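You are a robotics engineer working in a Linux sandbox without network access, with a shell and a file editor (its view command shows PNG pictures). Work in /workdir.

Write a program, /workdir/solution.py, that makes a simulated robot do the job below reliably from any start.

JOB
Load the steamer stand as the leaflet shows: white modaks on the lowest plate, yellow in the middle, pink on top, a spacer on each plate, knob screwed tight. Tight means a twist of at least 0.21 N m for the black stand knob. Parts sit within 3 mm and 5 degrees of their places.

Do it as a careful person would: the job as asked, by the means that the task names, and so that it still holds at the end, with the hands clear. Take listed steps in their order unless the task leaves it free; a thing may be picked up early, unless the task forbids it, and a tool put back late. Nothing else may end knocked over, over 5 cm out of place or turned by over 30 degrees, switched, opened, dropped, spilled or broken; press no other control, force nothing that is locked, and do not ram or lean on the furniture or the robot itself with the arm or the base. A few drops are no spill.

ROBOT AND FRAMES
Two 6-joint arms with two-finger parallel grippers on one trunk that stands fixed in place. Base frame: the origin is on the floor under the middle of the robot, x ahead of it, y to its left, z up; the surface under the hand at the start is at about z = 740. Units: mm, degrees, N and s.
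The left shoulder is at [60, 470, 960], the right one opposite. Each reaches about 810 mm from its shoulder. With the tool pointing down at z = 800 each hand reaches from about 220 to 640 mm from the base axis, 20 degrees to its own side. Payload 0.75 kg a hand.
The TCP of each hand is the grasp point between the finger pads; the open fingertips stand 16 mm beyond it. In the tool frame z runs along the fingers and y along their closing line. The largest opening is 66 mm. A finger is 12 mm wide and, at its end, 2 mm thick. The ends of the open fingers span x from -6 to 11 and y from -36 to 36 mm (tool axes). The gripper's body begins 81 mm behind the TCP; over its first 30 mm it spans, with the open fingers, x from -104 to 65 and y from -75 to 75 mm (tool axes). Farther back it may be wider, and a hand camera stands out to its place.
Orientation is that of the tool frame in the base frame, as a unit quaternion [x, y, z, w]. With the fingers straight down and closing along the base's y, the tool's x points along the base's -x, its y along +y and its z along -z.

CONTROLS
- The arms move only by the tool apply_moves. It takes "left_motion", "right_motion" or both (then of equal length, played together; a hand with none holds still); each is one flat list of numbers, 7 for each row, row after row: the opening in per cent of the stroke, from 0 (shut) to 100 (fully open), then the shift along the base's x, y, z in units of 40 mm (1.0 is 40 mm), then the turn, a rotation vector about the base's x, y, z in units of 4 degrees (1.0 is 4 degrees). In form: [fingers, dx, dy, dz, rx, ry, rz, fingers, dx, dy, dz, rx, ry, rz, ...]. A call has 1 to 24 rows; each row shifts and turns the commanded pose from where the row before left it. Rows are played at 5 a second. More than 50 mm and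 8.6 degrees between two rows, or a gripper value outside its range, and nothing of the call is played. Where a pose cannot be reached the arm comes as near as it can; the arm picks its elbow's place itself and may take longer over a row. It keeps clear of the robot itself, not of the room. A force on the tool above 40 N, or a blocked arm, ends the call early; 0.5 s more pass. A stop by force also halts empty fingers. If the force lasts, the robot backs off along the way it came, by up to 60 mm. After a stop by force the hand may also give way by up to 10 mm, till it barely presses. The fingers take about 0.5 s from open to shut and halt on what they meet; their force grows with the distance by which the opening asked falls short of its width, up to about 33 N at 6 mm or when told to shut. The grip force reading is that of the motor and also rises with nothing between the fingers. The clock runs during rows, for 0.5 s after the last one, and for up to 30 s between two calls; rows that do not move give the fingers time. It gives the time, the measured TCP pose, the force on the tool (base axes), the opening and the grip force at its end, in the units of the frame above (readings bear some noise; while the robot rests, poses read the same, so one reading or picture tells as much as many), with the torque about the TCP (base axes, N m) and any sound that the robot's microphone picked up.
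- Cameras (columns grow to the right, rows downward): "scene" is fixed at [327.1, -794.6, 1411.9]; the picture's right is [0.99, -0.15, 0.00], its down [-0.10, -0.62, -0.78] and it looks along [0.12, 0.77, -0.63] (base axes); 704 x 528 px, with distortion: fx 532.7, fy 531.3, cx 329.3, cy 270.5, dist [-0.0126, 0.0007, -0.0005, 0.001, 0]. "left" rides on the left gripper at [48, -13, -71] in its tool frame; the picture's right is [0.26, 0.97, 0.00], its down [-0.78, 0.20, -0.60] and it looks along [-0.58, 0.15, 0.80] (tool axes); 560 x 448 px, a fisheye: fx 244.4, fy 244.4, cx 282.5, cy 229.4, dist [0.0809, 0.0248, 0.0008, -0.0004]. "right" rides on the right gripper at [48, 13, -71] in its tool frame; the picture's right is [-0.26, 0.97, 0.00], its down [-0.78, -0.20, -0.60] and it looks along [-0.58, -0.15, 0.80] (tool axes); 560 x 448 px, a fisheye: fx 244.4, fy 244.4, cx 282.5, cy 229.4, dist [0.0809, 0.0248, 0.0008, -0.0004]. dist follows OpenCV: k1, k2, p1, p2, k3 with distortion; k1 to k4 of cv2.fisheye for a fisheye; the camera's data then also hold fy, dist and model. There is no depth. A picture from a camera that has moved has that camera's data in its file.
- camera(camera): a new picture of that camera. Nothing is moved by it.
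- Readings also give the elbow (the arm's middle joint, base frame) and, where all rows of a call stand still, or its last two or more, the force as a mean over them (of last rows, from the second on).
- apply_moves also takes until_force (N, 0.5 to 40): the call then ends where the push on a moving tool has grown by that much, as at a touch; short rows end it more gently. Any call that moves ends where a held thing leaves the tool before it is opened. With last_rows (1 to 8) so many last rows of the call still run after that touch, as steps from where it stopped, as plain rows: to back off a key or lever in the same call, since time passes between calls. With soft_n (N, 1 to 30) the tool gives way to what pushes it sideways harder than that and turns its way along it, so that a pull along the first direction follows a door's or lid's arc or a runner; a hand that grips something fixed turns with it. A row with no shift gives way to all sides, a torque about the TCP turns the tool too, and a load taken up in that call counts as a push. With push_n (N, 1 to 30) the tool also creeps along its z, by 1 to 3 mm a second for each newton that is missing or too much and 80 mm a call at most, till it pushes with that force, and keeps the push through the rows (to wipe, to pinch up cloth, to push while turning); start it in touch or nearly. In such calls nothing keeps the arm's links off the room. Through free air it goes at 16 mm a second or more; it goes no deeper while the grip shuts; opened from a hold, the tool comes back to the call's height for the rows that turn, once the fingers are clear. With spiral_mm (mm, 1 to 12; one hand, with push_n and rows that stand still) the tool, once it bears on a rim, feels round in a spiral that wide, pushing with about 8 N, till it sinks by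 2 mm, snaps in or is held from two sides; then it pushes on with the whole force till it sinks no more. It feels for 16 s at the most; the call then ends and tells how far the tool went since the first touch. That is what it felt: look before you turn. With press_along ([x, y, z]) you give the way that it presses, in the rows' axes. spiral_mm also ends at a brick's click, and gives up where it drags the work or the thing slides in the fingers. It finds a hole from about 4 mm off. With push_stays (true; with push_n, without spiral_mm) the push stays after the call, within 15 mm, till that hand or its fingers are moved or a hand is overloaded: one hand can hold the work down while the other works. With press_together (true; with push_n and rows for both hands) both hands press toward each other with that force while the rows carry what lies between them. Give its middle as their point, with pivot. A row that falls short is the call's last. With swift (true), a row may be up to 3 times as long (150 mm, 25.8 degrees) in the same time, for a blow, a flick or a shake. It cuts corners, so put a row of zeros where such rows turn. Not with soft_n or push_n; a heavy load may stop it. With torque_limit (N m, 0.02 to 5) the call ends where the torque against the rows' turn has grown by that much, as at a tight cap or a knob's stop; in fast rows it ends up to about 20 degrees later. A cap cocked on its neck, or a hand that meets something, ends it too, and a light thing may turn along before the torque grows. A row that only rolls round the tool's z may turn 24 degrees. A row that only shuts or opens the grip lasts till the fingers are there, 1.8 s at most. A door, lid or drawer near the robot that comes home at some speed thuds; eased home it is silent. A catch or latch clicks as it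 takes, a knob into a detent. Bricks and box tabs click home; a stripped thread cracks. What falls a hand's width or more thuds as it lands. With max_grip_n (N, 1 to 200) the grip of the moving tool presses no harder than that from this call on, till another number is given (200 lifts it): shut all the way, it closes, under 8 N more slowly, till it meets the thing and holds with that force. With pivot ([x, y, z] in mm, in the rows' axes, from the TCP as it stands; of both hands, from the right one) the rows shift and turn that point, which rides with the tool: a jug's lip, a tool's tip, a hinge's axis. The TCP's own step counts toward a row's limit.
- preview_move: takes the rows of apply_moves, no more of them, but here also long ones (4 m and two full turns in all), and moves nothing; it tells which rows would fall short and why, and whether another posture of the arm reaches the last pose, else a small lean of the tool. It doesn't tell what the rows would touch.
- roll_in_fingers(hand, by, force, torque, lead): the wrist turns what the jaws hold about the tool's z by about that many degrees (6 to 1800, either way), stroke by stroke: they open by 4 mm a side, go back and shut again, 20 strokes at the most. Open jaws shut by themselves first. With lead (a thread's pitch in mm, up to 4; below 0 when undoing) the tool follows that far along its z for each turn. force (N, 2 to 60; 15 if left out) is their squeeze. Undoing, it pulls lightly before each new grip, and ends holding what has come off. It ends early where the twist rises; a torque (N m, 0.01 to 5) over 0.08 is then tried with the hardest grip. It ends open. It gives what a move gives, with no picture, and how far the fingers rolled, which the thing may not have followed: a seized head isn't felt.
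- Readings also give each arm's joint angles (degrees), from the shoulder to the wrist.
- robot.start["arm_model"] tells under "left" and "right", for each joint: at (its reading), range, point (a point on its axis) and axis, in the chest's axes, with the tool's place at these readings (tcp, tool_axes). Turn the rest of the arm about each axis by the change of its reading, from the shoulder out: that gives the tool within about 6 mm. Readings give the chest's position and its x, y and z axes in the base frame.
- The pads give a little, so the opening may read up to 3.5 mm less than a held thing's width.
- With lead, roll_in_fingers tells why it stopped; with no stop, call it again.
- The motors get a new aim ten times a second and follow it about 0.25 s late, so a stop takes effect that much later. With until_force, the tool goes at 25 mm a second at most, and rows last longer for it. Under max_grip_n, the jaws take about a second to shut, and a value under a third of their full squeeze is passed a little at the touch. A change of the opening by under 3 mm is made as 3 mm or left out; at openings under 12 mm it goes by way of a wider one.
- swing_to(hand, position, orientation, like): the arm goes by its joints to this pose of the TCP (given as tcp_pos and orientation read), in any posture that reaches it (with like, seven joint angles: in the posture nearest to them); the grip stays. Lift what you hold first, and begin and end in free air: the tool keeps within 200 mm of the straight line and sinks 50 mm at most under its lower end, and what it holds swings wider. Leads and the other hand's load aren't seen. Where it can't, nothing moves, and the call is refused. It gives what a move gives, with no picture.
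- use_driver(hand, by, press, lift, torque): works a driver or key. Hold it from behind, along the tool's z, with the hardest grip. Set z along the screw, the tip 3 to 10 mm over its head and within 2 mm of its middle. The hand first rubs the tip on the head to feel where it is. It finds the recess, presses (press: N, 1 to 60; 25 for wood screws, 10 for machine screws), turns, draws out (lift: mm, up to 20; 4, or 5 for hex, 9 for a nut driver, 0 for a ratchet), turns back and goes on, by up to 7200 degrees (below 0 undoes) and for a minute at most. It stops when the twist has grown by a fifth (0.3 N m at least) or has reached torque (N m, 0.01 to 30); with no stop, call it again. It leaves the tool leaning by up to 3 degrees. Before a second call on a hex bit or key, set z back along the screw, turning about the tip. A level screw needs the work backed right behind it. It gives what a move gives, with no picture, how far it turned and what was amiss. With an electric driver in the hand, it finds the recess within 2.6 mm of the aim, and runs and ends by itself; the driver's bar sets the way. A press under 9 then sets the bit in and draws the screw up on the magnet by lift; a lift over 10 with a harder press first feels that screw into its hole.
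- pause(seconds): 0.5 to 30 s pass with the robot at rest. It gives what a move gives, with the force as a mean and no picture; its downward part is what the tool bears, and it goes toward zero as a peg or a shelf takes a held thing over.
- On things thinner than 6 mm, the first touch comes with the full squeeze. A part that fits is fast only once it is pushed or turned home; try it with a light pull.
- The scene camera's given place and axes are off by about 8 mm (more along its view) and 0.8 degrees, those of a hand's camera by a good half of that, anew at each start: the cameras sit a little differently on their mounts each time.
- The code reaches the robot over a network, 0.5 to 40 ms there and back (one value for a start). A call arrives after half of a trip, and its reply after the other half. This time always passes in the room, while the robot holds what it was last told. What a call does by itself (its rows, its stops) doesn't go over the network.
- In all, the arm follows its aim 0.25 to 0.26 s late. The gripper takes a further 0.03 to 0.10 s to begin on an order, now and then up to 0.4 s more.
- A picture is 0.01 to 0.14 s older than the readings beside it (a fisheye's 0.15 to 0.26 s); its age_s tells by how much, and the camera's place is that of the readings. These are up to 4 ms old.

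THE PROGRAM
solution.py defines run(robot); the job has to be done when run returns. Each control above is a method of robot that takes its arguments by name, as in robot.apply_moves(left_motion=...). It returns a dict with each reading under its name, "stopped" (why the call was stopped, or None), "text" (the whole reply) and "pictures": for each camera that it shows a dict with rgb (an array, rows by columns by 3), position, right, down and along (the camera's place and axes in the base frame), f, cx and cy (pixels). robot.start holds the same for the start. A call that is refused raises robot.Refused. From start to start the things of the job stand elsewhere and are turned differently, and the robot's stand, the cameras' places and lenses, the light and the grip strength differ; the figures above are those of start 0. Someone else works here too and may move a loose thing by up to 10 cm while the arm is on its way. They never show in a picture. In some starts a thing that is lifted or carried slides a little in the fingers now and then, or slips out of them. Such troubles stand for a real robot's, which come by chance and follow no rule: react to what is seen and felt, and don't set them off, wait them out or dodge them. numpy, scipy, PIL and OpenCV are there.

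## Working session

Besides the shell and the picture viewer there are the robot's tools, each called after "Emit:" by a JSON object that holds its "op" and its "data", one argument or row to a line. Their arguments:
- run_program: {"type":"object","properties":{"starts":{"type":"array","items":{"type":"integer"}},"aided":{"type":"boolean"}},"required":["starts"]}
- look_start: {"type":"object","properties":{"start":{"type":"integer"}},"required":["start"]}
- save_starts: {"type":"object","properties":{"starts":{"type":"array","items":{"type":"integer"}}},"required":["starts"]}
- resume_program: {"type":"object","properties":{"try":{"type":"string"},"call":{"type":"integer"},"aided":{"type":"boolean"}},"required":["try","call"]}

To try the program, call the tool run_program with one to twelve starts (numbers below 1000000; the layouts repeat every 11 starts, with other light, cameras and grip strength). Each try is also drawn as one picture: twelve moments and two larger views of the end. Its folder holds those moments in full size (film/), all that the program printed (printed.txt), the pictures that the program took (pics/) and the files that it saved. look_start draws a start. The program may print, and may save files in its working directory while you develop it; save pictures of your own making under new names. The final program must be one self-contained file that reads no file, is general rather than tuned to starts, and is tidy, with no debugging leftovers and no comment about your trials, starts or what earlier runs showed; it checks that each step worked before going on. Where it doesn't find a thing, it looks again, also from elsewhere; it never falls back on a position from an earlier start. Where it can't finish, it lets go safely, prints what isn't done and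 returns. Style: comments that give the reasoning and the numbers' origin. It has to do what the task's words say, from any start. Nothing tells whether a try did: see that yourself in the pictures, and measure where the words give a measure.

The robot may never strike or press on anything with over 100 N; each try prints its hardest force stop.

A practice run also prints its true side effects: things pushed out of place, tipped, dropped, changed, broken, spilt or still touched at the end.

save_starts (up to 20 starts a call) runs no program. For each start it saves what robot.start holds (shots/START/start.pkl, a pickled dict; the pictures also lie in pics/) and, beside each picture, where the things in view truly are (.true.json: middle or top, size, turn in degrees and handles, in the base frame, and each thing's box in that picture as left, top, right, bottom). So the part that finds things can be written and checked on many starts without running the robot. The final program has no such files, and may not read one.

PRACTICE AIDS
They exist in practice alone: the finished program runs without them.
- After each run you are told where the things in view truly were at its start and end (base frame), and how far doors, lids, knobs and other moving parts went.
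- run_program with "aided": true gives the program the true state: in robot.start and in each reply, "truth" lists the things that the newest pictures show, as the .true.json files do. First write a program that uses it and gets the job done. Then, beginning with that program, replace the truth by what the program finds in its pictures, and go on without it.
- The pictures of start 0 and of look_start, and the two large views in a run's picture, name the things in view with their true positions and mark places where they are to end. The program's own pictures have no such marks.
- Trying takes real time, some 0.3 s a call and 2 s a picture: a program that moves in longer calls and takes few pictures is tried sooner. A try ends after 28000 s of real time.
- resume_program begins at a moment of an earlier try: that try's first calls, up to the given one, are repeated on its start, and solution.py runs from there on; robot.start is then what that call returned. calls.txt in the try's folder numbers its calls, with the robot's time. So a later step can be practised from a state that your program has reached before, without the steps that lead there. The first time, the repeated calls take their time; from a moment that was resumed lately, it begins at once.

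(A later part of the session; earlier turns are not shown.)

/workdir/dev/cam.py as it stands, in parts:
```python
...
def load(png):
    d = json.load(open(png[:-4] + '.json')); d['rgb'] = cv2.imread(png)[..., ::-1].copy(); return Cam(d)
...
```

```bash
cd /workdir; cat src/g_job.py; cat dev/z_dev.py dev/e9.py dev/util.py dev/t25.py
```

```text
# ------------------------------------------------------------------- the job

class Grip:
    """How a part is taken: the place on its axis at height waist comes to the point pad of the
    tool, with the jaws that far open; shut with that force, they then read about width."""

    def __init__(self, waist, pad, opening, width, force, weight):
        self.waist, self.pad = waist * UP, np.array(pad, float)
        self.opening, self.width, self.force, self.weight = opening, width, force, weight

    def tcp(self, p, R):
        return p + self.waist - R @ self.pad


# Hub and spacer are gripped from the side, at a slant that leaves the rod free above them. A
# modak dents from 7 N on. The knob has to lie on the tool's axis to be turned.
SLANT = 52.
GRIPS = {PLATE: Grip(14, (5.9, 0, 7.1), 38, 21, 200, .1), SPACER: Grip(15, (5.9, 0, 7.1), 40, 21, 200, .06),
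         KNOB: Grip(11, (0, 0, 10), 50, 32, 200, .02),
         **{kind: Grip(15, (3.5, 0, 10.5), 54, 36, 4, .03) for kind in MODAKS}}

# Where both arms reach all they need to: the left one the rod's top, upright, and the right one
# the far cups, which it does best when they lie to both sides of its line to the rod.
WORKPLACE = np.array([310., -8., TABLE])
CUP_YAW = bearing(WORKPLACE - SHOULDER['right']) + 50
HOVER = 48.   # a carried part clears the modaks' tips


def from_segment(p, a, b):
    return norm((p - a - np.clip((p - a) @ (b - a) / max((b - a) @ (b - a), 1), 0, 1) * (b - a))[:2])


class Job(Room):

    def ways(self, arm, kind, p, tilts, headings=range(0, 360, 10), rise=HOVER, without=(), opening=None):
        """(hardship, heading, tilt) of each workable way to hold a part at p, the easiest first."""
        grip, found = GRIPS[kind], []
        shape, columns = hand_shape(arm.side, opening or grip.opening), self.columns(*without)
        for heading, tilt in itertools.product(headings, tilts):
            R = pointing(heading, tilt)
            cost = hardship(arm, grip.tcp(p, R), R, rise, shape, columns)
            if cost < 1:
                found.append((cost + .02 * abs(wrap(heading - bearing(p - SHOULDER[arm.side]))) / 90, heading, tilt))
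        return sorted(found)

    def side_ways(self, thing):
        """The hub grips best on its flats, which lie every 30 degrees from between the cups."""
        headings = bearing(thing.R[:, 0]) + np.arange(15, 375, 30 if thing.kind is PLATE else 10)
        return self.ways(self.left, thing.kind, thing.p, [0 if thing.kind is KNOB else SLANT], headings,
                         without=[thing])

    # ---- taking and setting down

    def sight(self, arm, thing, off):
        """Looks at a part that stands within off mm of where it is thought to be."""
        view = arm.look()
        fit = refit(view, thing.kind, thing.p, thing.R, spread(off, off, 1.5, .5, .5, 3), off + 3)
        if not fit:
            raise Trouble(f'the {thing.kind.name} is not where it was')
        thing.p, thing.R = fit.pose()
        return view

    def check_hold(self, arm, off=1.):
        """Measures how the part lies in the fingers now."""
        view, (p, R), kind = arm.look(), arm.pose(), arm.held.kind
        fit = refit(view, kind, p + R @ arm.hold[0], R @ arm.hold[1], spread(off, .3, off, 1, 2, 2, axes=R), 5)
        if not fit or arm.opening < GRIPS[kind].width - 6:
            raise Trouble(f'the {kind.name} is not in the fingers as it should be')
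        arm.hold = fit.in_tool()
        return view

    def holding(self, arm, p, R):
        """The tool pose near R at which the held part stands upright at p."""
        R = turn(np.cross(R @ arm.hold[1][:, 2], UP) / DEG) @ R
        return p - R @ arm.hold[0], R

    def take(self, arm, thing, R):
        grip = GRIPS[thing.kind]
        arm.fingers(grip.opening, 3, max_grip_n=200)
        self.go(arm, grip.tcp(thing.p, R) + HOVER * UP, R)
        self.sight(arm, thing, 6)
        arm.line(grip.tcp(thing.p, R) + 5 * UP, R, 15)
        for _ in range(3):
            arm.settle(grip.tcp(thing.p, R), R, (1.2, 1.2, 1.2, 2.5), grip.pad, 4)
            self.sight(arm, thing, 1.5)
            miss = arm.miss(grip.tcp(thing.p, R), R, grip.pad)
            if norm(miss[:2]) < 2 and abs(miss[2]) < 2:
                break
        else:
            raise Trouble(f'the hand does not get to the {thing.kind.name}')
        if abs(arm.fingers(0, 7, max_grip_n=grip.force) - grip.width) > 5:
            raise Trouble(f'the fingers did not shut on the {thing.kind.name}')
        p, R = arm.pose()
        arm.held, arm.hold, arm.payload = thing, ((thing.p - p) @ R * [1, 0, 1], R.T @ thing.R), grip.weight
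        arm.origin = thing.p, R, self.loose if thing in self.loose else self.loaded
        arm.origin[2].remove(thing)
        arm.line(p + HOVER * UP, R, 15)
        self.check_hold(arm)

    def let_go(self, arm, where, opening):
        thing, (p, R) = arm.held, arm.pose()
        thing.p, thing.R = p + R @ arm.hold[0], R @ arm.hold[1]
        where.append(thing)
        arm.held, arm.payload = None, 0.
        arm.fingers(opening, 5)
        return thing

    def free_place(self, arm, kind, near, keep_clear):
        """The bare place on the table that is nearest to near and easy to reach."""
        places = [np.array([x, y, TABLE]) for x in range(300, 760, 20) for y in range(-560, 580, 20)]
        for p in sorted(places, key=lambda p: norm(p - near)):
            if (norm((p - SHOULDER[arm.side])[:2]) < 640 and keep_clear(p, kind)
                    and all(norm((p - other.p)[:2]) > kind.radius + other.kind.radius + 14 for other in self.loose)):
                rim = p + ring(kind.radius + 8, 0, 24)
                bare = np.any([view.shows(rim) & (sample(view.colours['table'], view.project(rim)) > .5)
                               for view in self.overviews], 0)
                if np.all(bare | (norm((rim - near)[:, :2]) < kind.radius + 15)):
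                    yield p

    def set_aside(self, arm, near, keep_clear):
        kind = arm.held.kind
        for p in self.free_place(arm, kind, near, keep_clear):
            ways = self.ways(arm, kind, p, [0 if kind is KNOB else SLANT])
            if ways and ways[0][0] < .3:
                break
        else:
            raise Trouble(f'there is no free place for the {kind.name}')
        self.set_down(arm, p, pointing(*ways[0][1:]), self.loose)

    def set_down(self, arm, p, R, where):
        self.go(arm, *self.holding(arm, p + HOVER * UP, R), 15)
        arm.line(*self.holding(arm, p + 4 * UP, R), 15)
        arm.sink((arm.pose()[0] - self.holding(arm, p, R)[0])[2] + 1)
        thing = self.let_go(arm, where, GRIPS[arm.held.kind].opening)
        arm.line(arm.pose()[0] + HOVER * UP)
        self.sight(arm, thing, 3)

    def recover(self):
        """After a mishap: puts back what is still held, draws the hands clear and looks round."""
        for arm in self.arms:
            if arm.pose()[0][2] > self.OVERVIEW_HEIGHT - 15 and not arm.held:
                continue
            if arm.held and arm.fingers(0, 3) < GRIPS[arm.held.kind].width - 6:
                arm.held, arm.payload = None, 0.
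            if not arm.held:
                arm.fingers(max(arm.opening + 10, 47))
            p = arm.pose()[0]
            on_rod = any(norm((p - stand.p)[:2]) < 15 for stand in self.all(STAND))
            arm.line(at_height(p, max(p[2] + 20, ROD_TOP + 50)) if on_rod else p + 40 * UP, speed=10, free=False)
            arm.anchor()
            if arm.held:
                self.set_down(arm, *arm.origin)
            self.search(arm)
            self.park(arm)

    # ---- the stand

    def bring_stand(self):
        """Clears its way, then slides the stand by its rod to where both arms reach it."""
        arm, stand = self.right, self.find(self.right, STAND)[0]

        def keep_clear(p, kind):
            return (from_segment(p, stand.p, WORKPLACE) > STAND.radius + kind.radius + 12
                    and norm((p - WORKPLACE)[:2]) > PLATE.radius + kind.radius + 25)

        for thing in [thing for thing in self.loose if thing.kind in (PLATE, SPACER, KNOB)]:
            if not keep_clear(thing.p, thing.kind):
                ways, was = self.side_ways(thing), thing.p
                if not ways:
                    raise Trouble(f'the {thing.kind.name} is out of reach')
                self.take(self.left, thing, pointing(*ways[0][1:]))
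                self.set_aside(self.left, was, keep_clear)
                self.park(self.left)

        def pose(p, swing, back=0.):
            heading = bearing(p - SHOULDER['right']) + swing
            return at_height(p, BOSS_TOP + 32) - (back + 2) * toward(heading), pointing(heading, SLANT)

        shape, columns = hand_shape('right', 66), self.columns(stand)
        swing = min(range(-60, 61, 5), key=lambda swing: max(
            hardship(arm, *pose(p, swing, back), 0, shape, columns)
            for p in np.linspace(stand.p, WORKPLACE, 6) for back in (0, 50)))
        arm.fingers(66, 3, max_grip_n=200)
        p, R = pose(stand.p, swing, 50)
        self.go(arm, p + 50 * UP, R)
        self.sight(arm, stand, 6)
        arm.line(*pose(stand.p, swing, 50))
        arm.line(*pose(stand.p, swing), 15)
        if abs(arm.fingers(0, 6) - 2 * ROD_RADIUS) > 3:
            raise Trouble('the fingers did not shut on the rod')
        # The hand trails its aim under the foot's friction; what is missing is added next time.
        rod, lead = np.array([-2 * np.cos(SLANT * DEG), 0, 2 * np.sin(SLANT * DEG)]), np.zeros(3)
        for _ in range(4):
            p, R = pose(WORKPLACE + lead, swing)
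            arm.line(p, R, 8, free=False)
            p, R = arm.pose()
            stand.p = at_height(p + R @ rod, TABLE)
            lead = WORKPLACE + lead - stand.p
            if norm(WORKPLACE - stand.p) < 7:
                break
        arm.fingers(66)
        arm.line(pose(stand.p, swing, 50)[0] + 50 * UP)
        self.sight(arm, stand, 6)
        self.park(arm)

    def seat(self):
        """The height at which the next part comes to rest on the rod."""
        return BOSS_TOP + sum(thing.kind.height for thing in self.loaded if thing.kind not in MODAKS)

    def locate_rod(self, R):
        """Where the rod stands, from views to both sides of it with the hand turned as for threading."""
        arm, stand, ahead, sights = self.left, self.all(STAND)[0], unit(at_height(R[:, 2], 0)), []
        for side, back in (35, 10), (0, 10), (-35, 10), (-20, 30), (20, 30):
            self.go(arm, at_height(stand.p, ROD_TOP + 35) + side * np.cross(UP, ahead) - back * ahead, R, 15)
            sights += filter(None, [sight_rod(arm.look(), stand.p, max(self.seat() + 3, ROD_TOP - 80))])
            if len(sights) >= 3:
                normals, offsets = map(np.array, zip(*sights))
                place = np.linalg.lstsq(normals, offsets, rcond=None)[0]
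                if np.abs(normals @ place - offsets).max() < .6:
                    stand.p = at_height(place, TABLE)
                    return stand.p
        raise Trouble('the rod is not where it was')

    def thread(self, kind):
        """Puts a plate or a spacer on the rod."""
        arm, seat, options = self.left, self.seat(), []
        self.find(arm, kind)
        stand = self.find(arm, STAND)[0]
        downs = self.ways(arm, kind, at_height(stand.p, seat), [SLANT], range(0, 360, 5), ROD_TOP + 25 - seat,
                          [stand] + [thing for thing in self.loaded if thing.kind not in MODAKS])
        for thing in self.all(kind):
            for (cost, heading, _), (more, final, _) in itertools.product(self.side_ways(thing), downs):
                askew = wrap(bearing(thing.R[:, 0]) + final - heading - CUP_YAW, 90) if kind is PLATE else 0
                options.append((cost + more + (askew / 12) ** 2 + norm(thing.p - stand.p) / 1000,
                                thing, pointing(heading, SLANT), pointing(final, SLANT)))
        if not options:
            raise Trouble(f'no {kind.name} is within reach')
        _, thing, up, R = min(options, key=lambda option: option[0])
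        rod = self.locate_rod(R)
        self.take(arm, thing, up)

        def at(z):
            return self.holding(arm, at_height(rod, z), R)

        def height():
            p, R = arm.pose()
            return (p + R @ arm.hold[0])[2]

        self.go(arm, *at(ROD_TOP + 25))
        for _ in range(4):
            self.check_hold(arm)
            arm.line(*at(ROD_TOP + 4), 8)
            arm.settle(*at(ROD_TOP + 3.5), (.4, 1.5, .8, 3), arm.hold[0], 14)
            arm.sink(9)
            arm.sink(9)
            if height() < ROD_TOP - 9:
                break
            arm.sink(height() - ROD_TOP - 15)
        else:
            raise Trouble(f'the {kind.name} does not go on the rod')
        arm.line(*at(max(ROD_TOP - 60, seat + 4)), 10, free=False)
        self.check_hold(arm)
        arm.line(*at(seat + 4), 12, free=False)
        arm.line(*at(seat - 4), 4, free=False)
        if height() > seat + 2.5:
            raise Trouble(f'the {kind.name} sticks on the rod')
        self.let_go(arm, self.loaded, GRIPS[kind].opening)
        arm.line(arm.pose()[0] - 50 * R[:, 2] + 20 * UP, R)
        self.sight(arm, thing, 2)
        if norm(thing.p - at_height(rod, seat)) > 3:
            raise Trouble(f'the {kind.name} does not sit on the rod')

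    # ---- modaks

    def fill(self, kind):
        """Puts a modak in one empty cup of the top plate, the far cups first."""
        arm, plate = self.right, [thing for thing in self.loaded if thing.kind is PLATE][-1]
        below = [thing for thing in self.loaded if thing.kind is PLATE or thing.p[2] < plate.p[2]]
        cups = [cup for cup in CUPS
                if all(norm(thing.p - plate.p - plate.R @ cup) > 20 for thing in self.loaded if thing.kind is kind)]
        cup = max(cups, key=lambda cup: norm(plate.p + plate.R @ cup - SHOULDER['right']))
        downs = {tilt: self.ways(arm, kind, plate.p + plate.R @ cup, [tilt], range(0, 360, 6), without=below, opening=47)
                 for tilt in (-10, 0, 10, 20, 30, 40)}
        options = [(up[0] + down[0][0] - norm(thing.p - SHOULDER['right']) / 2000, thing, up, down[0])
                   for thing in self.find(arm, kind) for tilt, down in downs.items() if down
                   for up in self.ways(arm, kind, thing.p, [tilt], without=[thing])[:1]]
        if not options:
            raise Trouble(f'no {kind.name} is within reach')
        _, thing, up, down = min(options, key=lambda option: option[0])
        self.take(arm, thing, pointing(*up[1:]))
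        R = pointing(*down[1:])

        def at(rise):
            return self.holding(arm, plate.p + plate.R @ cup + rise * UP, R)

        def see_plate(view, off):
            fit = refit(view, PLATE, plate.p, plate.R, spread(off, off, off, .7, .7, off), off + 3)
            if not fit:
                raise Trouble('the plate is not where it was')
            plate.p, plate.R = fit.pose()

        self.go(arm, *at(HOVER), 15)
        see_plate(self.check_hold(arm), 4)
        arm.line(*at(6), 12)
        see_plate(self.check_hold(arm), 1.5)
        arm.settle(*at(2.5), (.7, 1.2, 1.5, 3), arm.hold[0], 6)
        arm.nudge(*at(0), (.7, 1.2, 1.5, 3), arm.hold[0], False)
        self.let_go(arm, self.loaded, 47)
        arm.line(arm.pose()[0] + HOVER * UP, R, 15)
        see_plate(self.sight(arm, thing, 2), 2)
        return (thing.p - plate.p) @ plate.R - cup

    # ---- the knob

    def screw_knob(self):
        arm, plate = self.left, [thing for thing in self.loaded if thing.kind is PLATE][-1]
        knob = self.find(arm, KNOB)[0]
        ups = self.side_ways(knob)
        downs = self.ways(arm, KNOB, at_height(plate.p, ROD_TOP), [0], rise=15, without=self.all(STAND) + self.loaded)
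        if not ups or not downs:
            raise Trouble('the knob is out of reach')
        self.take(arm, knob, pointing(*ups[0][1:]))
        R = pointing(*downs[0][1:])

        def at(z):
            return self.holding(arm, at_height(plate.p, z), R)

        self.go(arm, *at(ROD_TOP + 15), 12)
        for off in 3, 1:
            fit = refit(self.check_hold(arm), PLATE, plate.p, plate.R, spread(off, off, off, .7, .7, off), off + 3)
            if not fit:
                raise Trouble('the plate is not where it was')
            plate.p, plate.R = fit.pose()
            arm.line(*at(ROD_TOP + 4), 8)
            arm.settle(*at(ROD_TOP + 3.5), (.4, 1.5, .8, 3), arm.hold[0], 14)
        arm.sink(6)
        arm.sink(4)
        for _ in range(4):
            reply = arm.note(self.robot.roll_in_fingers(hand='left', by=1800, force=15, torque=.32, lead=1.25))
            say(arm.pose()[0], arm.q, arm.opening); arm.look()
            if 'twist' in reply['text']: break


# ================================================================= development only
import pickle, base64, sys, time, traceback, zlib
np.set_printoptions(precision=1, suppress=True, linewidth=220)
class Dev:
    log, calls, clock, truth, gauge, job, fits = [], 0, 0, [], None, None, []
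class Proxy:
    def __init__(s, r): s.r, s.start, s.Refused = r, r.start, r.Refused
    def __getattr__(s, name):
        def call(**k):
            Dev.calls += 1
            rep = getattr(s.r, name)(**k); Dev.clock = rep.get('clock', Dev.clock); Dev.last = rep
            if 'truth' in rep: t = rep['truth']; Dev.truth = t if isinstance(t, list) else sum(t.values(), [])
            if rep.get('stopped') or name in ('roll_in_fingers',): say('  !!', name, rep.get('stopped'), [l for l in rep['text'].split('\n') if not l.startswith(('left', 'right', 'chest', 'clock', 'truth'))][:6])
            return rep
        return call
TRACE = open('trace.txt', 'w')
def say(*a): print(f'[{Dev.calls} {Dev.clock:.0f}s]', *a, file=TRACE, flush=True)
def caller(n=2):
    f = sys._getframe(n); out = []
    while f and len(out) < 2:
        if f.f_code.co_name not in ('wrapped', '<listcomp>', 'refit_'): out.append(f.f_code.co_name)
        f = f.f_back
    return '<'.join(out)
def true_near(kind, p):
    if Dev.gauge is None or not Dev.truth: return ''
    w = 'foot' if kind is STAND else kind.name
    T = [(rz(Dev.gauge[0]) @ np.array(t['centre'], float) + Dev.gauge[1] - UP * t['size'][2] / 2, t) for t in Dev.truth if w in t['name']]
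    if not T: return ''
    c, t = min(T, key=lambda ct: norm(ct[0] - p)); return f'| est-true {p - c} tilt {t.get("tilt")}'
_look = Arm.look
def look(s):
    v = _look(s); v.n = Dev.calls; pic = dict(Dev.last['pictures'][s.side]); pic['rgb'] = None
    Dev.log.append(dict(n=v.n, tag=caller(), side=s.side, pic=pic, q=s.q.copy(), opening=s.opening, build=dict(s.build.__dict__, x=s.build.x.copy()), truth=Dev.truth)); return v
Arm.look = look
_refit = refit
def refit_(view, kind, p, R, prior, reach):
    f = _refit(view, kind, p, R, prior, reach); Dev.fits.append((view.n, kind.name, p, R, prior, reach, caller()))
    if not f: say('  ', caller(), kind.name, 'NO FIT', p, true_near(kind, p)); return f
    q, Q = f.pose(); d = np.r_[q - p, rotvec(Q @ R.T)]
    say('  ', caller(), kind.name, q, 'lean %.1f' % lean(Q), 'd', d, f'holes {f.holes}' if kind is PLATE else f'seen {f.seen:.2f} share {f.share:.2f} fill {f.fill:.2f}', *(['hold', f.in_tool()[0]] if 'hold' in caller() else []), true_near(kind, q)); return f
refit = refit_
_settle = Arm.settle
def settle(s, p, R, tolerance=(.7, 1.5, 1., 2.), point=np.zeros(3), tries=8):
    n = Dev.calls; ok = _settle(s, p, R, tolerance, point, tries); say('   settle', ok, Dev.calls - n, s.miss(p, R, point)); return ok
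Arm.settle = settle
_sink = Arm.sink
def sink(s, d):
    z = s.pose()[0][2]; _sink(s, d); say('   sink %.1f: %.1f' % (d, z - s.pose()[0][2]), 'F', s.reply[s.side + '_contact_force'])
Arm.sink = sink
_fingers = Arm.fingers
def fingers(s, width, *a, **k):
    w = _fingers(s, width, *a, **k)
    if width == 0: say('   shut', w, s.reply[s.side + '_gripper_force'], 'q', s.q.round())
    return w
Arm.fingers = fingers
_sight_rod = sight_rod
def sight_rod(view, p, low, *a):
    r = _sight_rod(view, p, low, *a); say('   rod', None if r is None else '%.2f at %.0f' % (r[1] - r[0] @ p[:2], bearing(r[0]))); return r
def traced(name):
    f = getattr(Job, name)
    def wrapped(s, *a, **k):
        say(name, *[getattr(x, 'name', None) or getattr(x, 'side', None) or (f'{x.kind.name} {x.p}' if isinstance(x, Thing) else ('h%.0f t%.0f' % (bearing(np.cross(x[:, 1], UP)), 180 - lean(x)) if np.shape(x) == (3, 3) else '')) for x in a])
        r = f(s, *a, **k)
        if isinstance(r, np.ndarray): say(' ->', name, r)
        return r
    setattr(Job, name, wrapped)
for name in 'bring_stand thread fill take set_aside locate_rod search screw_knob recover'.split():
    if hasattr(Job, name): traced(name)
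def show_map(job):
    for kind in KINDS: say('map', kind.name, len(job.all(kind)), *[t.p[:2].round() for t in job.all(kind)])
def set_gauge(job, truth):
    M = np.array([t.p[:2] for t in job.all(PLATE)]); P = [t['centre'] for t in truth if 'plate' in t['name']]
    if len(M) < 2 or not P: return
    T = np.array([min(P, key=lambda c: norm(m - c[:2]))[:2] for m in M], float); a, b = T - T.mean(0), M - M.mean(0)
    ang = np.degrees(np.arctan2((a[:, 0] * b[:, 1] - a[:, 1] * b[:, 0]).sum(), (a * b).sum())); Dev.gauge = (ang, np.r_[M.mean(0), 0] - rz(ang) @ np.r_[T.mean(0), 0]); say('gauge %.2f' % ang, Dev.gauge[1])
def checkpoint(job, step):
    pack = lambda t: t and (t.kind.name, t.p, t.R)
    st = dict(step=step, calls=Dev.calls, gauge=Dev.gauge, loose=[pack(t) for t in job.loose], loaded=[pack(t) for t in job.loaded],
              arms=[dict({k: v for k, v in a.__dict__.items() if k not in ('robot', 'reply', 'build', 'held', 'origin')}, build=a.build.__dict__, held=pack(a.held)) for a in job.arms])
    open(f'state_{step}.py', 'w').write('STATE = %r\n' % base64.b64encode(pickle.dumps(st))); say('CHECKPOINT', step)
def restore(robot, text):
    st = pickle.loads(base64.b64decode(text)); K = {k.name: k for k in KINDS}; un = lambda t: t and Thing(K[t[0]], t[1], t[2])
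    job = Job.__new__(Job); job.robot = robot; job.loose, job.loaded, job.overviews, job.arms = [un(t) for t in st['loose']], [un(t) for t in st['loaded']], [], []
    Dev.calls, Dev.gauge = st['calls'], st['gauge']; rep = robot.pause(seconds=.5)
    for d in st['arms']:
        a = Arm.__new__(Arm); a.__dict__.update(d); a.robot = robot; a.build = Build.__new__(Build); a.build.__dict__.update(d['build']); a.held = un(d['held']); a.note(rep); job.arms.append(a)
    job.left, job.right = job.arms; return job, st['step']
def dev_save(): pickle.dump(dict(log=Dev.log, fits=Dev.fits), open('log.pkl', 'wb'))
def run(robot):
    robot = Proxy(robot); job, first = restore(robot, STATE) if 'STATE' in globals() else (Job(robot), 0)
    def survey():
        S = job.survey(); show_map(job); set_gauge(job, sum((e['truth'] for e in Dev.log), []))
        say('chi', np.percentile([f.chi for L in S.views.values() for m, f in L], [50, 75, 90, 100]), len(S.marks), [a.build in S.fingers for a in job.arms])
    steps = [survey, job.bring_stand]
    for kind in MODAKS: steps += [lambda: job.thread(PLATE), lambda: job.thread(SPACER), lambda: job.park(job.left)] + [lambda kind=kind: job.fill(kind)] * 4 + [lambda: job.park(job.right)]
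    steps += [job.screw_knob]
    try:
        for k, step in list(enumerate(steps))[first:LAST]:
            for n in range(3):
                try: step(); break
                except Trouble as e:
                    say('TROUBLE', e); print(k, Dev.calls, e); robot.camera(camera='scene')
                    if n == 2: raise
                    job.recover()
            checkpoint(job, k + 1)
    except Exception: traceback.print_exc(file=TRACE); print('FAILED', traceback.format_exc().split('\n')[-2]); robot.camera(camera='scene')
    finally: dev_save(); TRACE.flush()
LAST = 10
import pickle, sys, base64, json, time
sys.path.insert(0,'/workdir/dev')
from lib import *
from cam import zoom, dots, save
np.set_printoptions(precision=2, suppress=True, linewidth=200)
def views(run, n):
    start=pickle.load(open(f'/workdir/shots/{n}/start.pkl','rb')); out=[]
    for tag,h,rep,q,op,x in pickle.load(open(f'/workdir/runs/{run}/log.pkl','rb')):
        if h=='scene': continue
        b=Build(h,start); b.x=x; v=View(rep['pictures'][h],b,q,op); v.tag=tag; t=rep.get('truth',[]); v.truth=t if isinstance(t,list) else sum(t.values(),[]); out.append(v)
    return out
def side(v,p,w=30,lo=-8,hi=48,k=12):
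    """picture rectified on the vertical plane through p that faces the camera"""
    d=unit(at_height(p-v.p,0)); e=np.cross(d,UP); s=np.arange(-w*k,w*k+1)/k; z=np.arange(hi*k,lo*k-1,-1)/k
    X=p+s[None,:,None]*e+z[:,None,None]*UP
    im=cv2.remap(v.rgb,v.project(X).astype(np.float32),None,cv2.INTER_CUBIC).clip(0,255).astype(np.uint8)
    for i in range(-w,w+1,5):
        for j in range(0,hi,5): cv2.circle(im,((i+w)*k,(hi-j)*k),1,(255,0,0),-1)
    return im
import glob
def rundir(run): return glob.glob(f'/workdir/runs/{run}*')[0]
def logged(run):
    d=rundir(run); L=pickle.load(open(d+'/log.pkl','rb')); V={}
    files=sorted((f for f in glob.glob(d+'/pics/*.png') if 'scene' not in f),key=lambda f:int(f.split('/')[-1].split('_')[0]))[-len(L['log']):]
    for e,f in zip(L['log'],files):
        pic=dict(e['pic'],rgb=cv2.imread(f)[...,::-1].copy())
        b=Build.__new__(Build); b.__dict__.update(e['build']); v=View(pic,b,e['q'],e['opening']); v.tag,v.truth,v.n=e['tag'],e['truth'],e['n']; V[e['n']]=v
    K={k.name:k for k in KINDS}
    return V,[(V[f[0]],K[f[1]],*f[2:]) for f in L['fits']]
def overlay(v,kind,p,R,col=(255,0,0),im=None,k=1.5):
    box=(0,0,560,448)
    if im is None: im=zoom(v.rgb.astype(np.uint8),box,k)
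    if kind is PLATE: X=np.vstack([HOLES,np.repeat(CUPS,36,0)+CUP_RIM*UP+CUP_RADIUS*np.tile(ring(1,0,36),(4,1))])@R.T+p
    else: X=silhouette(v,kind,p,R)[0]@R.T+p
    dots(im,v.project(X[v.shows(X)]),box,k,col,1.2); return im
def grid(ims,c=2):
    ims=ims+[ims[0]*0]*(-len(ims)%c); save('/workdir/v/m.png',np.vstack([np.hstack(ims[i:i+c]) for i in range(0,len(ims),c)]))
from util import *
def crop(v,kind,p,R,f,w=85,size=400):
    c=v.project(p+R@kind.middle).astype(int); c=np.clip(c,w,[560-w,448-w]); box=(c[0]-w,c[1]-w,c[0]+w,c[1]+w); k=size/(2*w)
    im=zoom(v.rgb.astype(np.uint8),box,k)[:size,:size].copy()
    for (p,R),col in (((p,R),(255,0,0)),)+(((f.pose(),(0,255,255)),) if f else ()):
        X=silhouette(v,kind,p,R)[0]@R.T+p; dots(im,v.project(X[v.shows(X)]),box,k,col,1.2)
    cv2.putText(im,f'{v.n}'+(f' s{f.share:.2f} f{f.fill:.2f}' if f else ''),(4,16),0,.55,(255,255,0)); return im
if __name__=='__main__':
    ims=[]
    for spec in sys.argv[1:]:
        run,ns=spec.split(':'); V,F=logged(run); ns=[int(n) for n in ns.split(',')]
        for v,kind,p,R,prior,reach,tag in F:
            if v.n in ns and kind is not PLATE: ims.append(crop(v,kind,p,R,fit_solid(v,kind,p,R,prior,reach)))
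    grid(ims,4)
```

```bash
cd /workdir; ls runs | tail -8; cut -c1-230 runs/014_start0*/trace.txt | tail -90
```

```text
011_start0
012_start0
013_start0
013_start1
013_start5
014_start0
014_start1
014_start5
[88 219s]    check_hold<take plate [430.4 151.1 788.3] lean 0.9 d [-0.1  0.2 -0.1 -0.1  0.8  0.1] holes 7 hold [17.6  0.2 15.7] | est-true [-0.8 -0.7  0.3] tilt 0
[91 230s]    check_hold<thread plate [309.   -2.3 963.9] lean 0.6 d [ 0.3  0.2 -0.2 -0.6  0.4 -0.1] holes 8 hold [18.   0.4 15.5] | est-true [ 1.4 -0.1 -0.1] tilt 0
[93 233s]    settle True 1 [ 0.  -0.3 -0.1 -0.3 -0.5 -0.1]
[94 236s]    sink 9.0: 10.4 F [2.3, -2.0, -1.9]
[95 238s]    sink 9.0: 8.4 F [-1.0, 0.4, -3.7]
[97 241s]    check_hold<thread plate [309.3  -2.3 878.6] lean 0.1 d [-0.  0.  0.  0. -0.  0.] holes 8 hold [18.   0.4 15.5] | est-true [0.7 0.9 0.6] tilt 0
[102 252s]    sight<thread plate [310.4  -3.6 770.2] lean 0.2 d [ 0.8 -0.6 -0.4  0.2 -0.3  0.1] holes 20 | est-true [ 1.8 -0.5  0.2] tilt 0
[102 252s] CHECKPOINT 3
[102 252s] thread spacer
[102 252s] locate_rod h-95 t52
[104 256s]    rod 0.17 at -15
[106 258s]    rod 0.04 at 5
[108 261s]    rod 0.27 at 22
[108 261s]  -> locate_rod [310.  -2. 740.]
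[108 261s] take left spacer [363.7 285.5 740. ] h-125 t52
[111 267s]    sight<take spacer [363.6 286.1 740. ] lean 0.0 d [-0.1  0.6 -0.   0.   0.   0.1] seen 1.00 share 0.52 fill 0.97 | est-true [ 0.5  0.4 -0. ] tilt 0
[113 270s]    settle True 1 [ 0.4 -0.2 -0.1 -0.3  0.   0.2]
[114 270s]    sight<take spacer [363.1 284.3 739.5] lean 0.3 d [-0.6 -1.8 -0.5  0.2 -0.1 -0.7] seen 1.00 share 0.80 fill 1.00 | est-true [-0.  -1.4 -0.5] tilt 0
[115 272s]    shut 20.2 33.0 q [ -9.  41. 108. -47.  66. 149.]
[117 275s]    check_hold<take spacer [364.9 285.8 788.5] lean 0.5 d [ 1.4  1.1  0.3 -0.8  0.2 -0.1] seen 0.88 share 0.80 fill 1.00 hold [17.8  0.5 16.9] | est-true [ 0.8 -1.  -0.5] tilt 0
[119 280s]    check_hold<thread spacer [310.8  -2.6 965.8] lean 1.1 d [ 0.1 -0.2 -0.4  1.3  0.4  0.2] seen 0.91 share 0.78 fill 1.00 hold [17.9  0.6 17.4] | est-true [ 1.2 -0.5 -0.2] tilt 1
[120 283s]    settle True 0 [-0.1 -0.2  0.5 -0.3  0.  -0.1]
[121 285s]    sink 9.0: 5.5 F [4.1, -4.8, 1.6]
[122 288s]    sink 9.0: 3.9 F [4.5, -5.7, 0.2]
[123 292s]    sink -21.5: -24.0 F [1.4, -2.4, -0.5]
[124 292s]    check_hold<thread spacer [308.5  -3.1 957.7] lean 1.9 d [ 0.1  0.3  0.1  0.1 -0.  -0. ] seen 0.92 share 0.71 fill 1.00 hold [18.   0.6 17.1] | est-true [ 1.9 -0.9 -0.3] tilt 3
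[126 296s]    settle True 1 [ 0.2 -0.1 -1.3  0.6  0.1  0.1]
[127 298s]    sink 9.0: 7.0 F [1.3, -3.7, -1.2]
[128 301s]    sink 9.0: 3.8 F [-0.8, -2.1, -1.3]
[129 305s]    sink -21.1: -22.9 F [0.9, -1.4, -2.2]
[130 305s]    check_hold<thread spacer [309.   -2.6 956.9] lean 1.4 d [ 0.   0.1 -0.1  0.6 -0.1 -0.1] seen 0.92 share 0.75 fill 1.00 hold [18.1  0.7 17. ] | est-true [ 1.4 -0.4 -0.1] tilt 3
[132 309s]    settle True 1 [ 0.1 -0.1 -0.9  0.   0.2 -0. ]
[133 311s]    sink 9.0: 7.9 F [0.4, -1.0, -1.8]
[134 314s]    sink 9.0: 7.3 F [3.1, -5.1, -0.8]
[136 317s]    check_hold<thread spacer [310.3  -4.1 886.7] lean 1.3 d [ 0.  -0.3 -0.1 -0.5  0.1 -0. ] seen 0.92 share 0.73 fill 1.00 hold [18.   0.7 17.3] | est-true [ 1.7 -0.9 -0.3] tilt 2
[141 327s]    sight<thread spacer [310.   -2.7 790.8] lean 0.5 d [ 0.1  1.   0.2 -0.1  0.   0.4] seen 1.00 share 0.75 fill 0.97 | est-true [ 1.4 -0.6  0.8] tilt 0
[141 327s] CHECKPOINT 4
[142 333s] CHECKPOINT 5
[142 333s] fill white modak
[142 333s] take right white modak [ 554.  -230.4  744. ] h100 t40
[145 340s]    sight<take white modak [ 554.8 -231.3  745.6] lean 0.1 d [ 0.8 -0.9  1.6 -0.1 -0.1  1. ] seen 1.00 share 0.52 fill 1.00 | est-true [ 1.7 -2.9  1.6] tilt 0
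[147 344s]    settle True 1 [ 0.2 -0.3 -1.1 -0.1 -0.2 -0.4]
[148 344s]    sight<take white modak [ 554.3 -229.8  746. ] lean 0.1 d [-0.5  1.5  0.5 -0.1  0.1 -0.1] seen 1.00 share 0.37 fill 0.92 | est-true [ 1.1 -1.4  2. ] tilt 0
[149 346s]    shut 33.5 6.7 q [  11.   55.   67.   44.   69. -110.]
[151 349s]    check_hold<take white modak [ 556.3 -230.5  789.2] lean 0.8 d [-0.  -0.4 -2.4  0.5 -0.8  0.5] seen 0.80 share 0.39 fill 0.93 hold [14.   0.1 24.9] | est-true [ 1.1 -1.2 -0.8] tilt 0
[153 353s]    check_hold<fill white modak [357.9  13.1 821.7] lean 0.8 d [-1.2  0.5 -1.   0.2 -0.7  0.3] seen 0.81 share 0.42 fill 0.96 hold [13.6  0.4 26.5] | est-true [ 0.6 -0.5 -1.3] tilt 1
[153 353s]    see_plate<fill plate [310.   -2.1 770.2] lean 0.3 d [-0.4  1.5 -0.   0.3 -0.2 -0.5] holes 15 | est-true [1.3 1.  0.2] tilt 0
[155 356s]    check_hold<fill white modak [357.5  14.8 781.7] lean 1.8 d [ 0.   0.   0.3 -1.   1.8 -1.3] seen 0.78 share 0.50 fill 0.94 hold [13.5  0.4 26.3] | est-true [ 1.2  0.2 -1.3] tilt 1
[155 356s]    see_plate<fill plate [310.2  -2.6 769.9] lean 0.4 d [ 0.2 -0.5 -0.4 -0.4 -0.1 -0. ] holes 11 | est-true [ 1.6  0.6 -0.1] tilt 0
[156 358s]    settle True 1 [-0.1  0.5  1.2  0.2 -1.  -1.5]
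[160 363s]    sight<fill white modak [359.9  14.3 775.4] lean 1.0 d [ 2.7 -1.5 -0.4 -0.   0.1 -0. ] seen 1.00 share 0.56 fill 1.00 | est-true [ 3.6 -1.3  1.4] tilt 0
[160 363s]    see_plate<fill plate [310.4  -1.9 769.9] lean 0.5 d [ 0.2  0.7  0.1  0.4 -0.2 -0.1] holes 10 | est-true [ 1.8  1.3 -0.1] tilt 0
[160 363s]  -> fill [-2.2  1.9  1. ]
[160 363s] CHECKPOINT 6
[160 363s] fill white modak
[160 363s] take right white modak [ 575.4 -296.1  744. ] h20 t0
[164 372s]    sight<take white modak NO FIT [ 575.4 -296.1  744. ] | est-true [-0.9  0.9  0. ] tilt 0
[164 372s] TROUBLE the white modak is not where it was
[165 372s] recover
[168 377s] search right
[177 397s] fill white modak
[177 397s] take right white modak [ 574.9 -294.6  744. ] h20 t0
[180 402s]    sight<take white modak NO FIT [ 574.9 -294.6  744. ] | est-true [-1.4  2.4  0. ] tilt 0
[180 402s] TROUBLE the white modak is not where it was
[181 402s] recover
[184 407s] search right
[193 427s] fill white modak
[193 427s] take right white modak [ 576.6 -295.5  744. ] h20 t0
[196 432s]    sight<take white modak NO FIT [ 576.6 -295.5  744. ] | est-true [0.4 1.5 0. ] tilt 0
[196 432s] TROUBLE the white modak is not where it was
Traceback (most recent call last):
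  File "solution.py", line 1572, in run
    try: step(); break
         ~~~~^^
  File "solution.py", line 1567, in <lambda>
    for kind in MODAKS: steps += [lambda: job.thread(PLATE), lambda: job.thread(SPACER), lambda: job.park(job.left)] + [lambda kind=kind: job.fill(kind)] * 4 + [lambda: job.park(job.right)]
                                                                                                                                          ~~~~~~~~^^^^^^
  File "solution.py", line 1535, in wrapped
    r = f(s, *a, **k)
  File "solution.py", line 1419, in fill
    self.take(arm, thing, pointing(*up[1:]))
    ~~~~~~~~~^^^^^^^^^^^^^^^^^^^^^^^^^^^^^^^
  File "solution.py", line 1535, in wrapped
    r = f(s, *a, **k)
  File "solution.py", line 1210, in take
    self.sight(arm, thing, 6)
    ~~~~~~~~~~^^^^^^^^^^^^^^^
  File "solution.py", line 1188, in sight
    raise Trouble(f'the {thing.kind.name} is not where it was')
<run_path>.Trouble: the white modak is not where it was
```

```bash
cd /workdir; ls runs/014_start0*/; cat runs/014_start0*/printed.txt | cut -c1-300 | head -40; python3 -c "
import json,glob
f=sorted(glob.glob('shots/0/pics/*true.json'))
print(f)
for t in json.load(open(f[0])): print(t)
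" | cut -c1-260 | head -20
```

```text
calls.txt
film
film.png
log.pkl
pics
printed.txt
solution.py
state_1.py
state_2.py
state_3.py
state_4.py
state_5.py
state_6.py
trace.txt
6 164 the white modak is not where it was
6 180 the white modak is not where it was
6 196 the white modak is not where it was
FAILED <run_path>.Trouble: the white modak is not where it was
['shots/0/pics/000_left.true.json', 'shots/0/pics/000_right.true.json', 'shots/0/pics/000_scene.true.json']
time_s
things
```

```bash
cd /workdir/dev; python3 t25.py 014_start0:145,148,151,153,155,160,164,180; python3 - <<'E'
import json
t=json.load(open('/workdir/shots/0/pics/000_scene.true.json'))
for x in t['things']: print(x)
E
```

```text
{'name': 'steamer stand foot', 'centre': [551.0, -63.0, 840.0], 'size': [140.0, 140.0, 200.0], 'yaw': -96.0, 'tilt': 0, 'foot_top_z': [740.0, 940.0], 'box': [348, 209, 423, 324]}
{'name': 'steamer plate', 'centre': [435.0, 147.0, 750.0], 'size': [162.0, 162.0, 20.0], 'yaw': -78.0, 'tilt': 0, 'foot_top_z': [740.0, 760.0], 'box': [274, 218, 349, 263]}
{'name': 'brass spacer', 'centre': [369.0, 281.0, 756.0], 'size': [22.0, 21.0, 32.0], 'yaw': -13.0, 'tilt': 0, 'foot_top_z': [740.0, 772.0]}
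{'name': 'white modak', 'centre': [387.0, -437.0, 764.0], 'size': [38.0, 38.0, 40.0], 'yaw': 1.0, 'tilt': 0, 'foot_top_z': [744.0, 784.0], 'box': [316, 471, 346, 503]}
{'name': 'white modak', 'centre': [345.0, -300.0, 764.0], 'size': [38.0, 38.0, 40.0], 'yaw': -73.0, 'tilt': 0, 'foot_top_z': [744.0, 784.0], 'box': [276, 393, 303, 420]}
{'name': 'white modak', 'centre': [551.0, -236.0, 764.0], 'size': [38.0, 38.0, 40.0], 'yaw': -100.0, 'tilt': 0, 'foot_top_z': [744.0, 784.0], 'box': [398, 348, 423, 372]}
{'name': 'white modak', 'centre': [573.0, -305.0, 764.0], 'size': [38.0, 38.0, 40.0], 'yaw': -63.0, 'tilt': 0, 'foot_top_z': [744.0, 784.0], 'box': [423, 378, 449, 404]}
{'name': 'steamer plate', 'centre': [692.0, 129.0, 750.0], 'size': [162.0, 162.0, 20.0], 'yaw': -85.0, 'tilt': 0, 'foot_top_z': [740.0, 760.0], 'box': [393, 213, 465, 257]}
{'name': 'brass spacer', 'centre': [506.0, 394.0, 756.0], 'size': [22.0, 21.0, 32.0], 'yaw': 106.0, 'tilt': 0, 'foot_top_z': [740.0, 772.0], 'box': [322, 170, 332, 186]}
{'name': 'yellow modak', 'centre': [594.0, -374.0, 764.0], 'size': [38.0, 38.0, 40.0], 'yaw': -26.0, 'tilt': 0, 'foot_top_z': [744.0, 784.0], 'box': [450, 412, 479, 441]}
{'name': 'yellow modak', 'centre': [504.0, -326.0, 764.0], 'size': [38.0, 38.0, 40.0], 'yaw': -174.0, 'tilt': 0, 'foot_top_z': [744.0, 784.0], 'box': [383, 395, 409, 421]}
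{'name': 'yellow modak', 'centre': [456.0, -416.0, 764.0], 'size': [38.0, 38.0, 40.0], 'yaw': 112.0, 'tilt': 0, 'foot_top_z': [744.0, 784.0], 'box': [365, 450, 393, 481]}
{'name': 'yellow modak', 'centre': [483.0, -257.0, 764.0], 'size': [38.0, 38.0, 40.0], 'yaw': 149.0, 'tilt': 0, 'foot_top_z': [744.0, 784.0], 'box': [360, 362, 385, 387]}
{'name': 'steamer plate', 'centre': [681.0, 376.0, 750.0], 'size': [162.0, 162.0, 20.0], 'yaw': 145.0, 'tilt': 0, 'foot_top_z': [740.0, 760.0], 'box': [364, 164, 428, 197]}
{'name': 'brass spacer', 'centre': [302.0, 220.0, 756.0], 'size': [22.0, 21.0, 32.0], 'yaw': 136.0, 'tilt': 0, 'foot_top_z': [740.0, 772.0]}
{'name': 'pink modak', 'centre': [414.0, -278.0, 764.0], 'size': [38.0, 38.0, 40.0], 'yaw': 38.0, 'tilt': 0, 'foot_top_z': [744.0, 784.0], 'box': [319, 378, 345, 403]}
```

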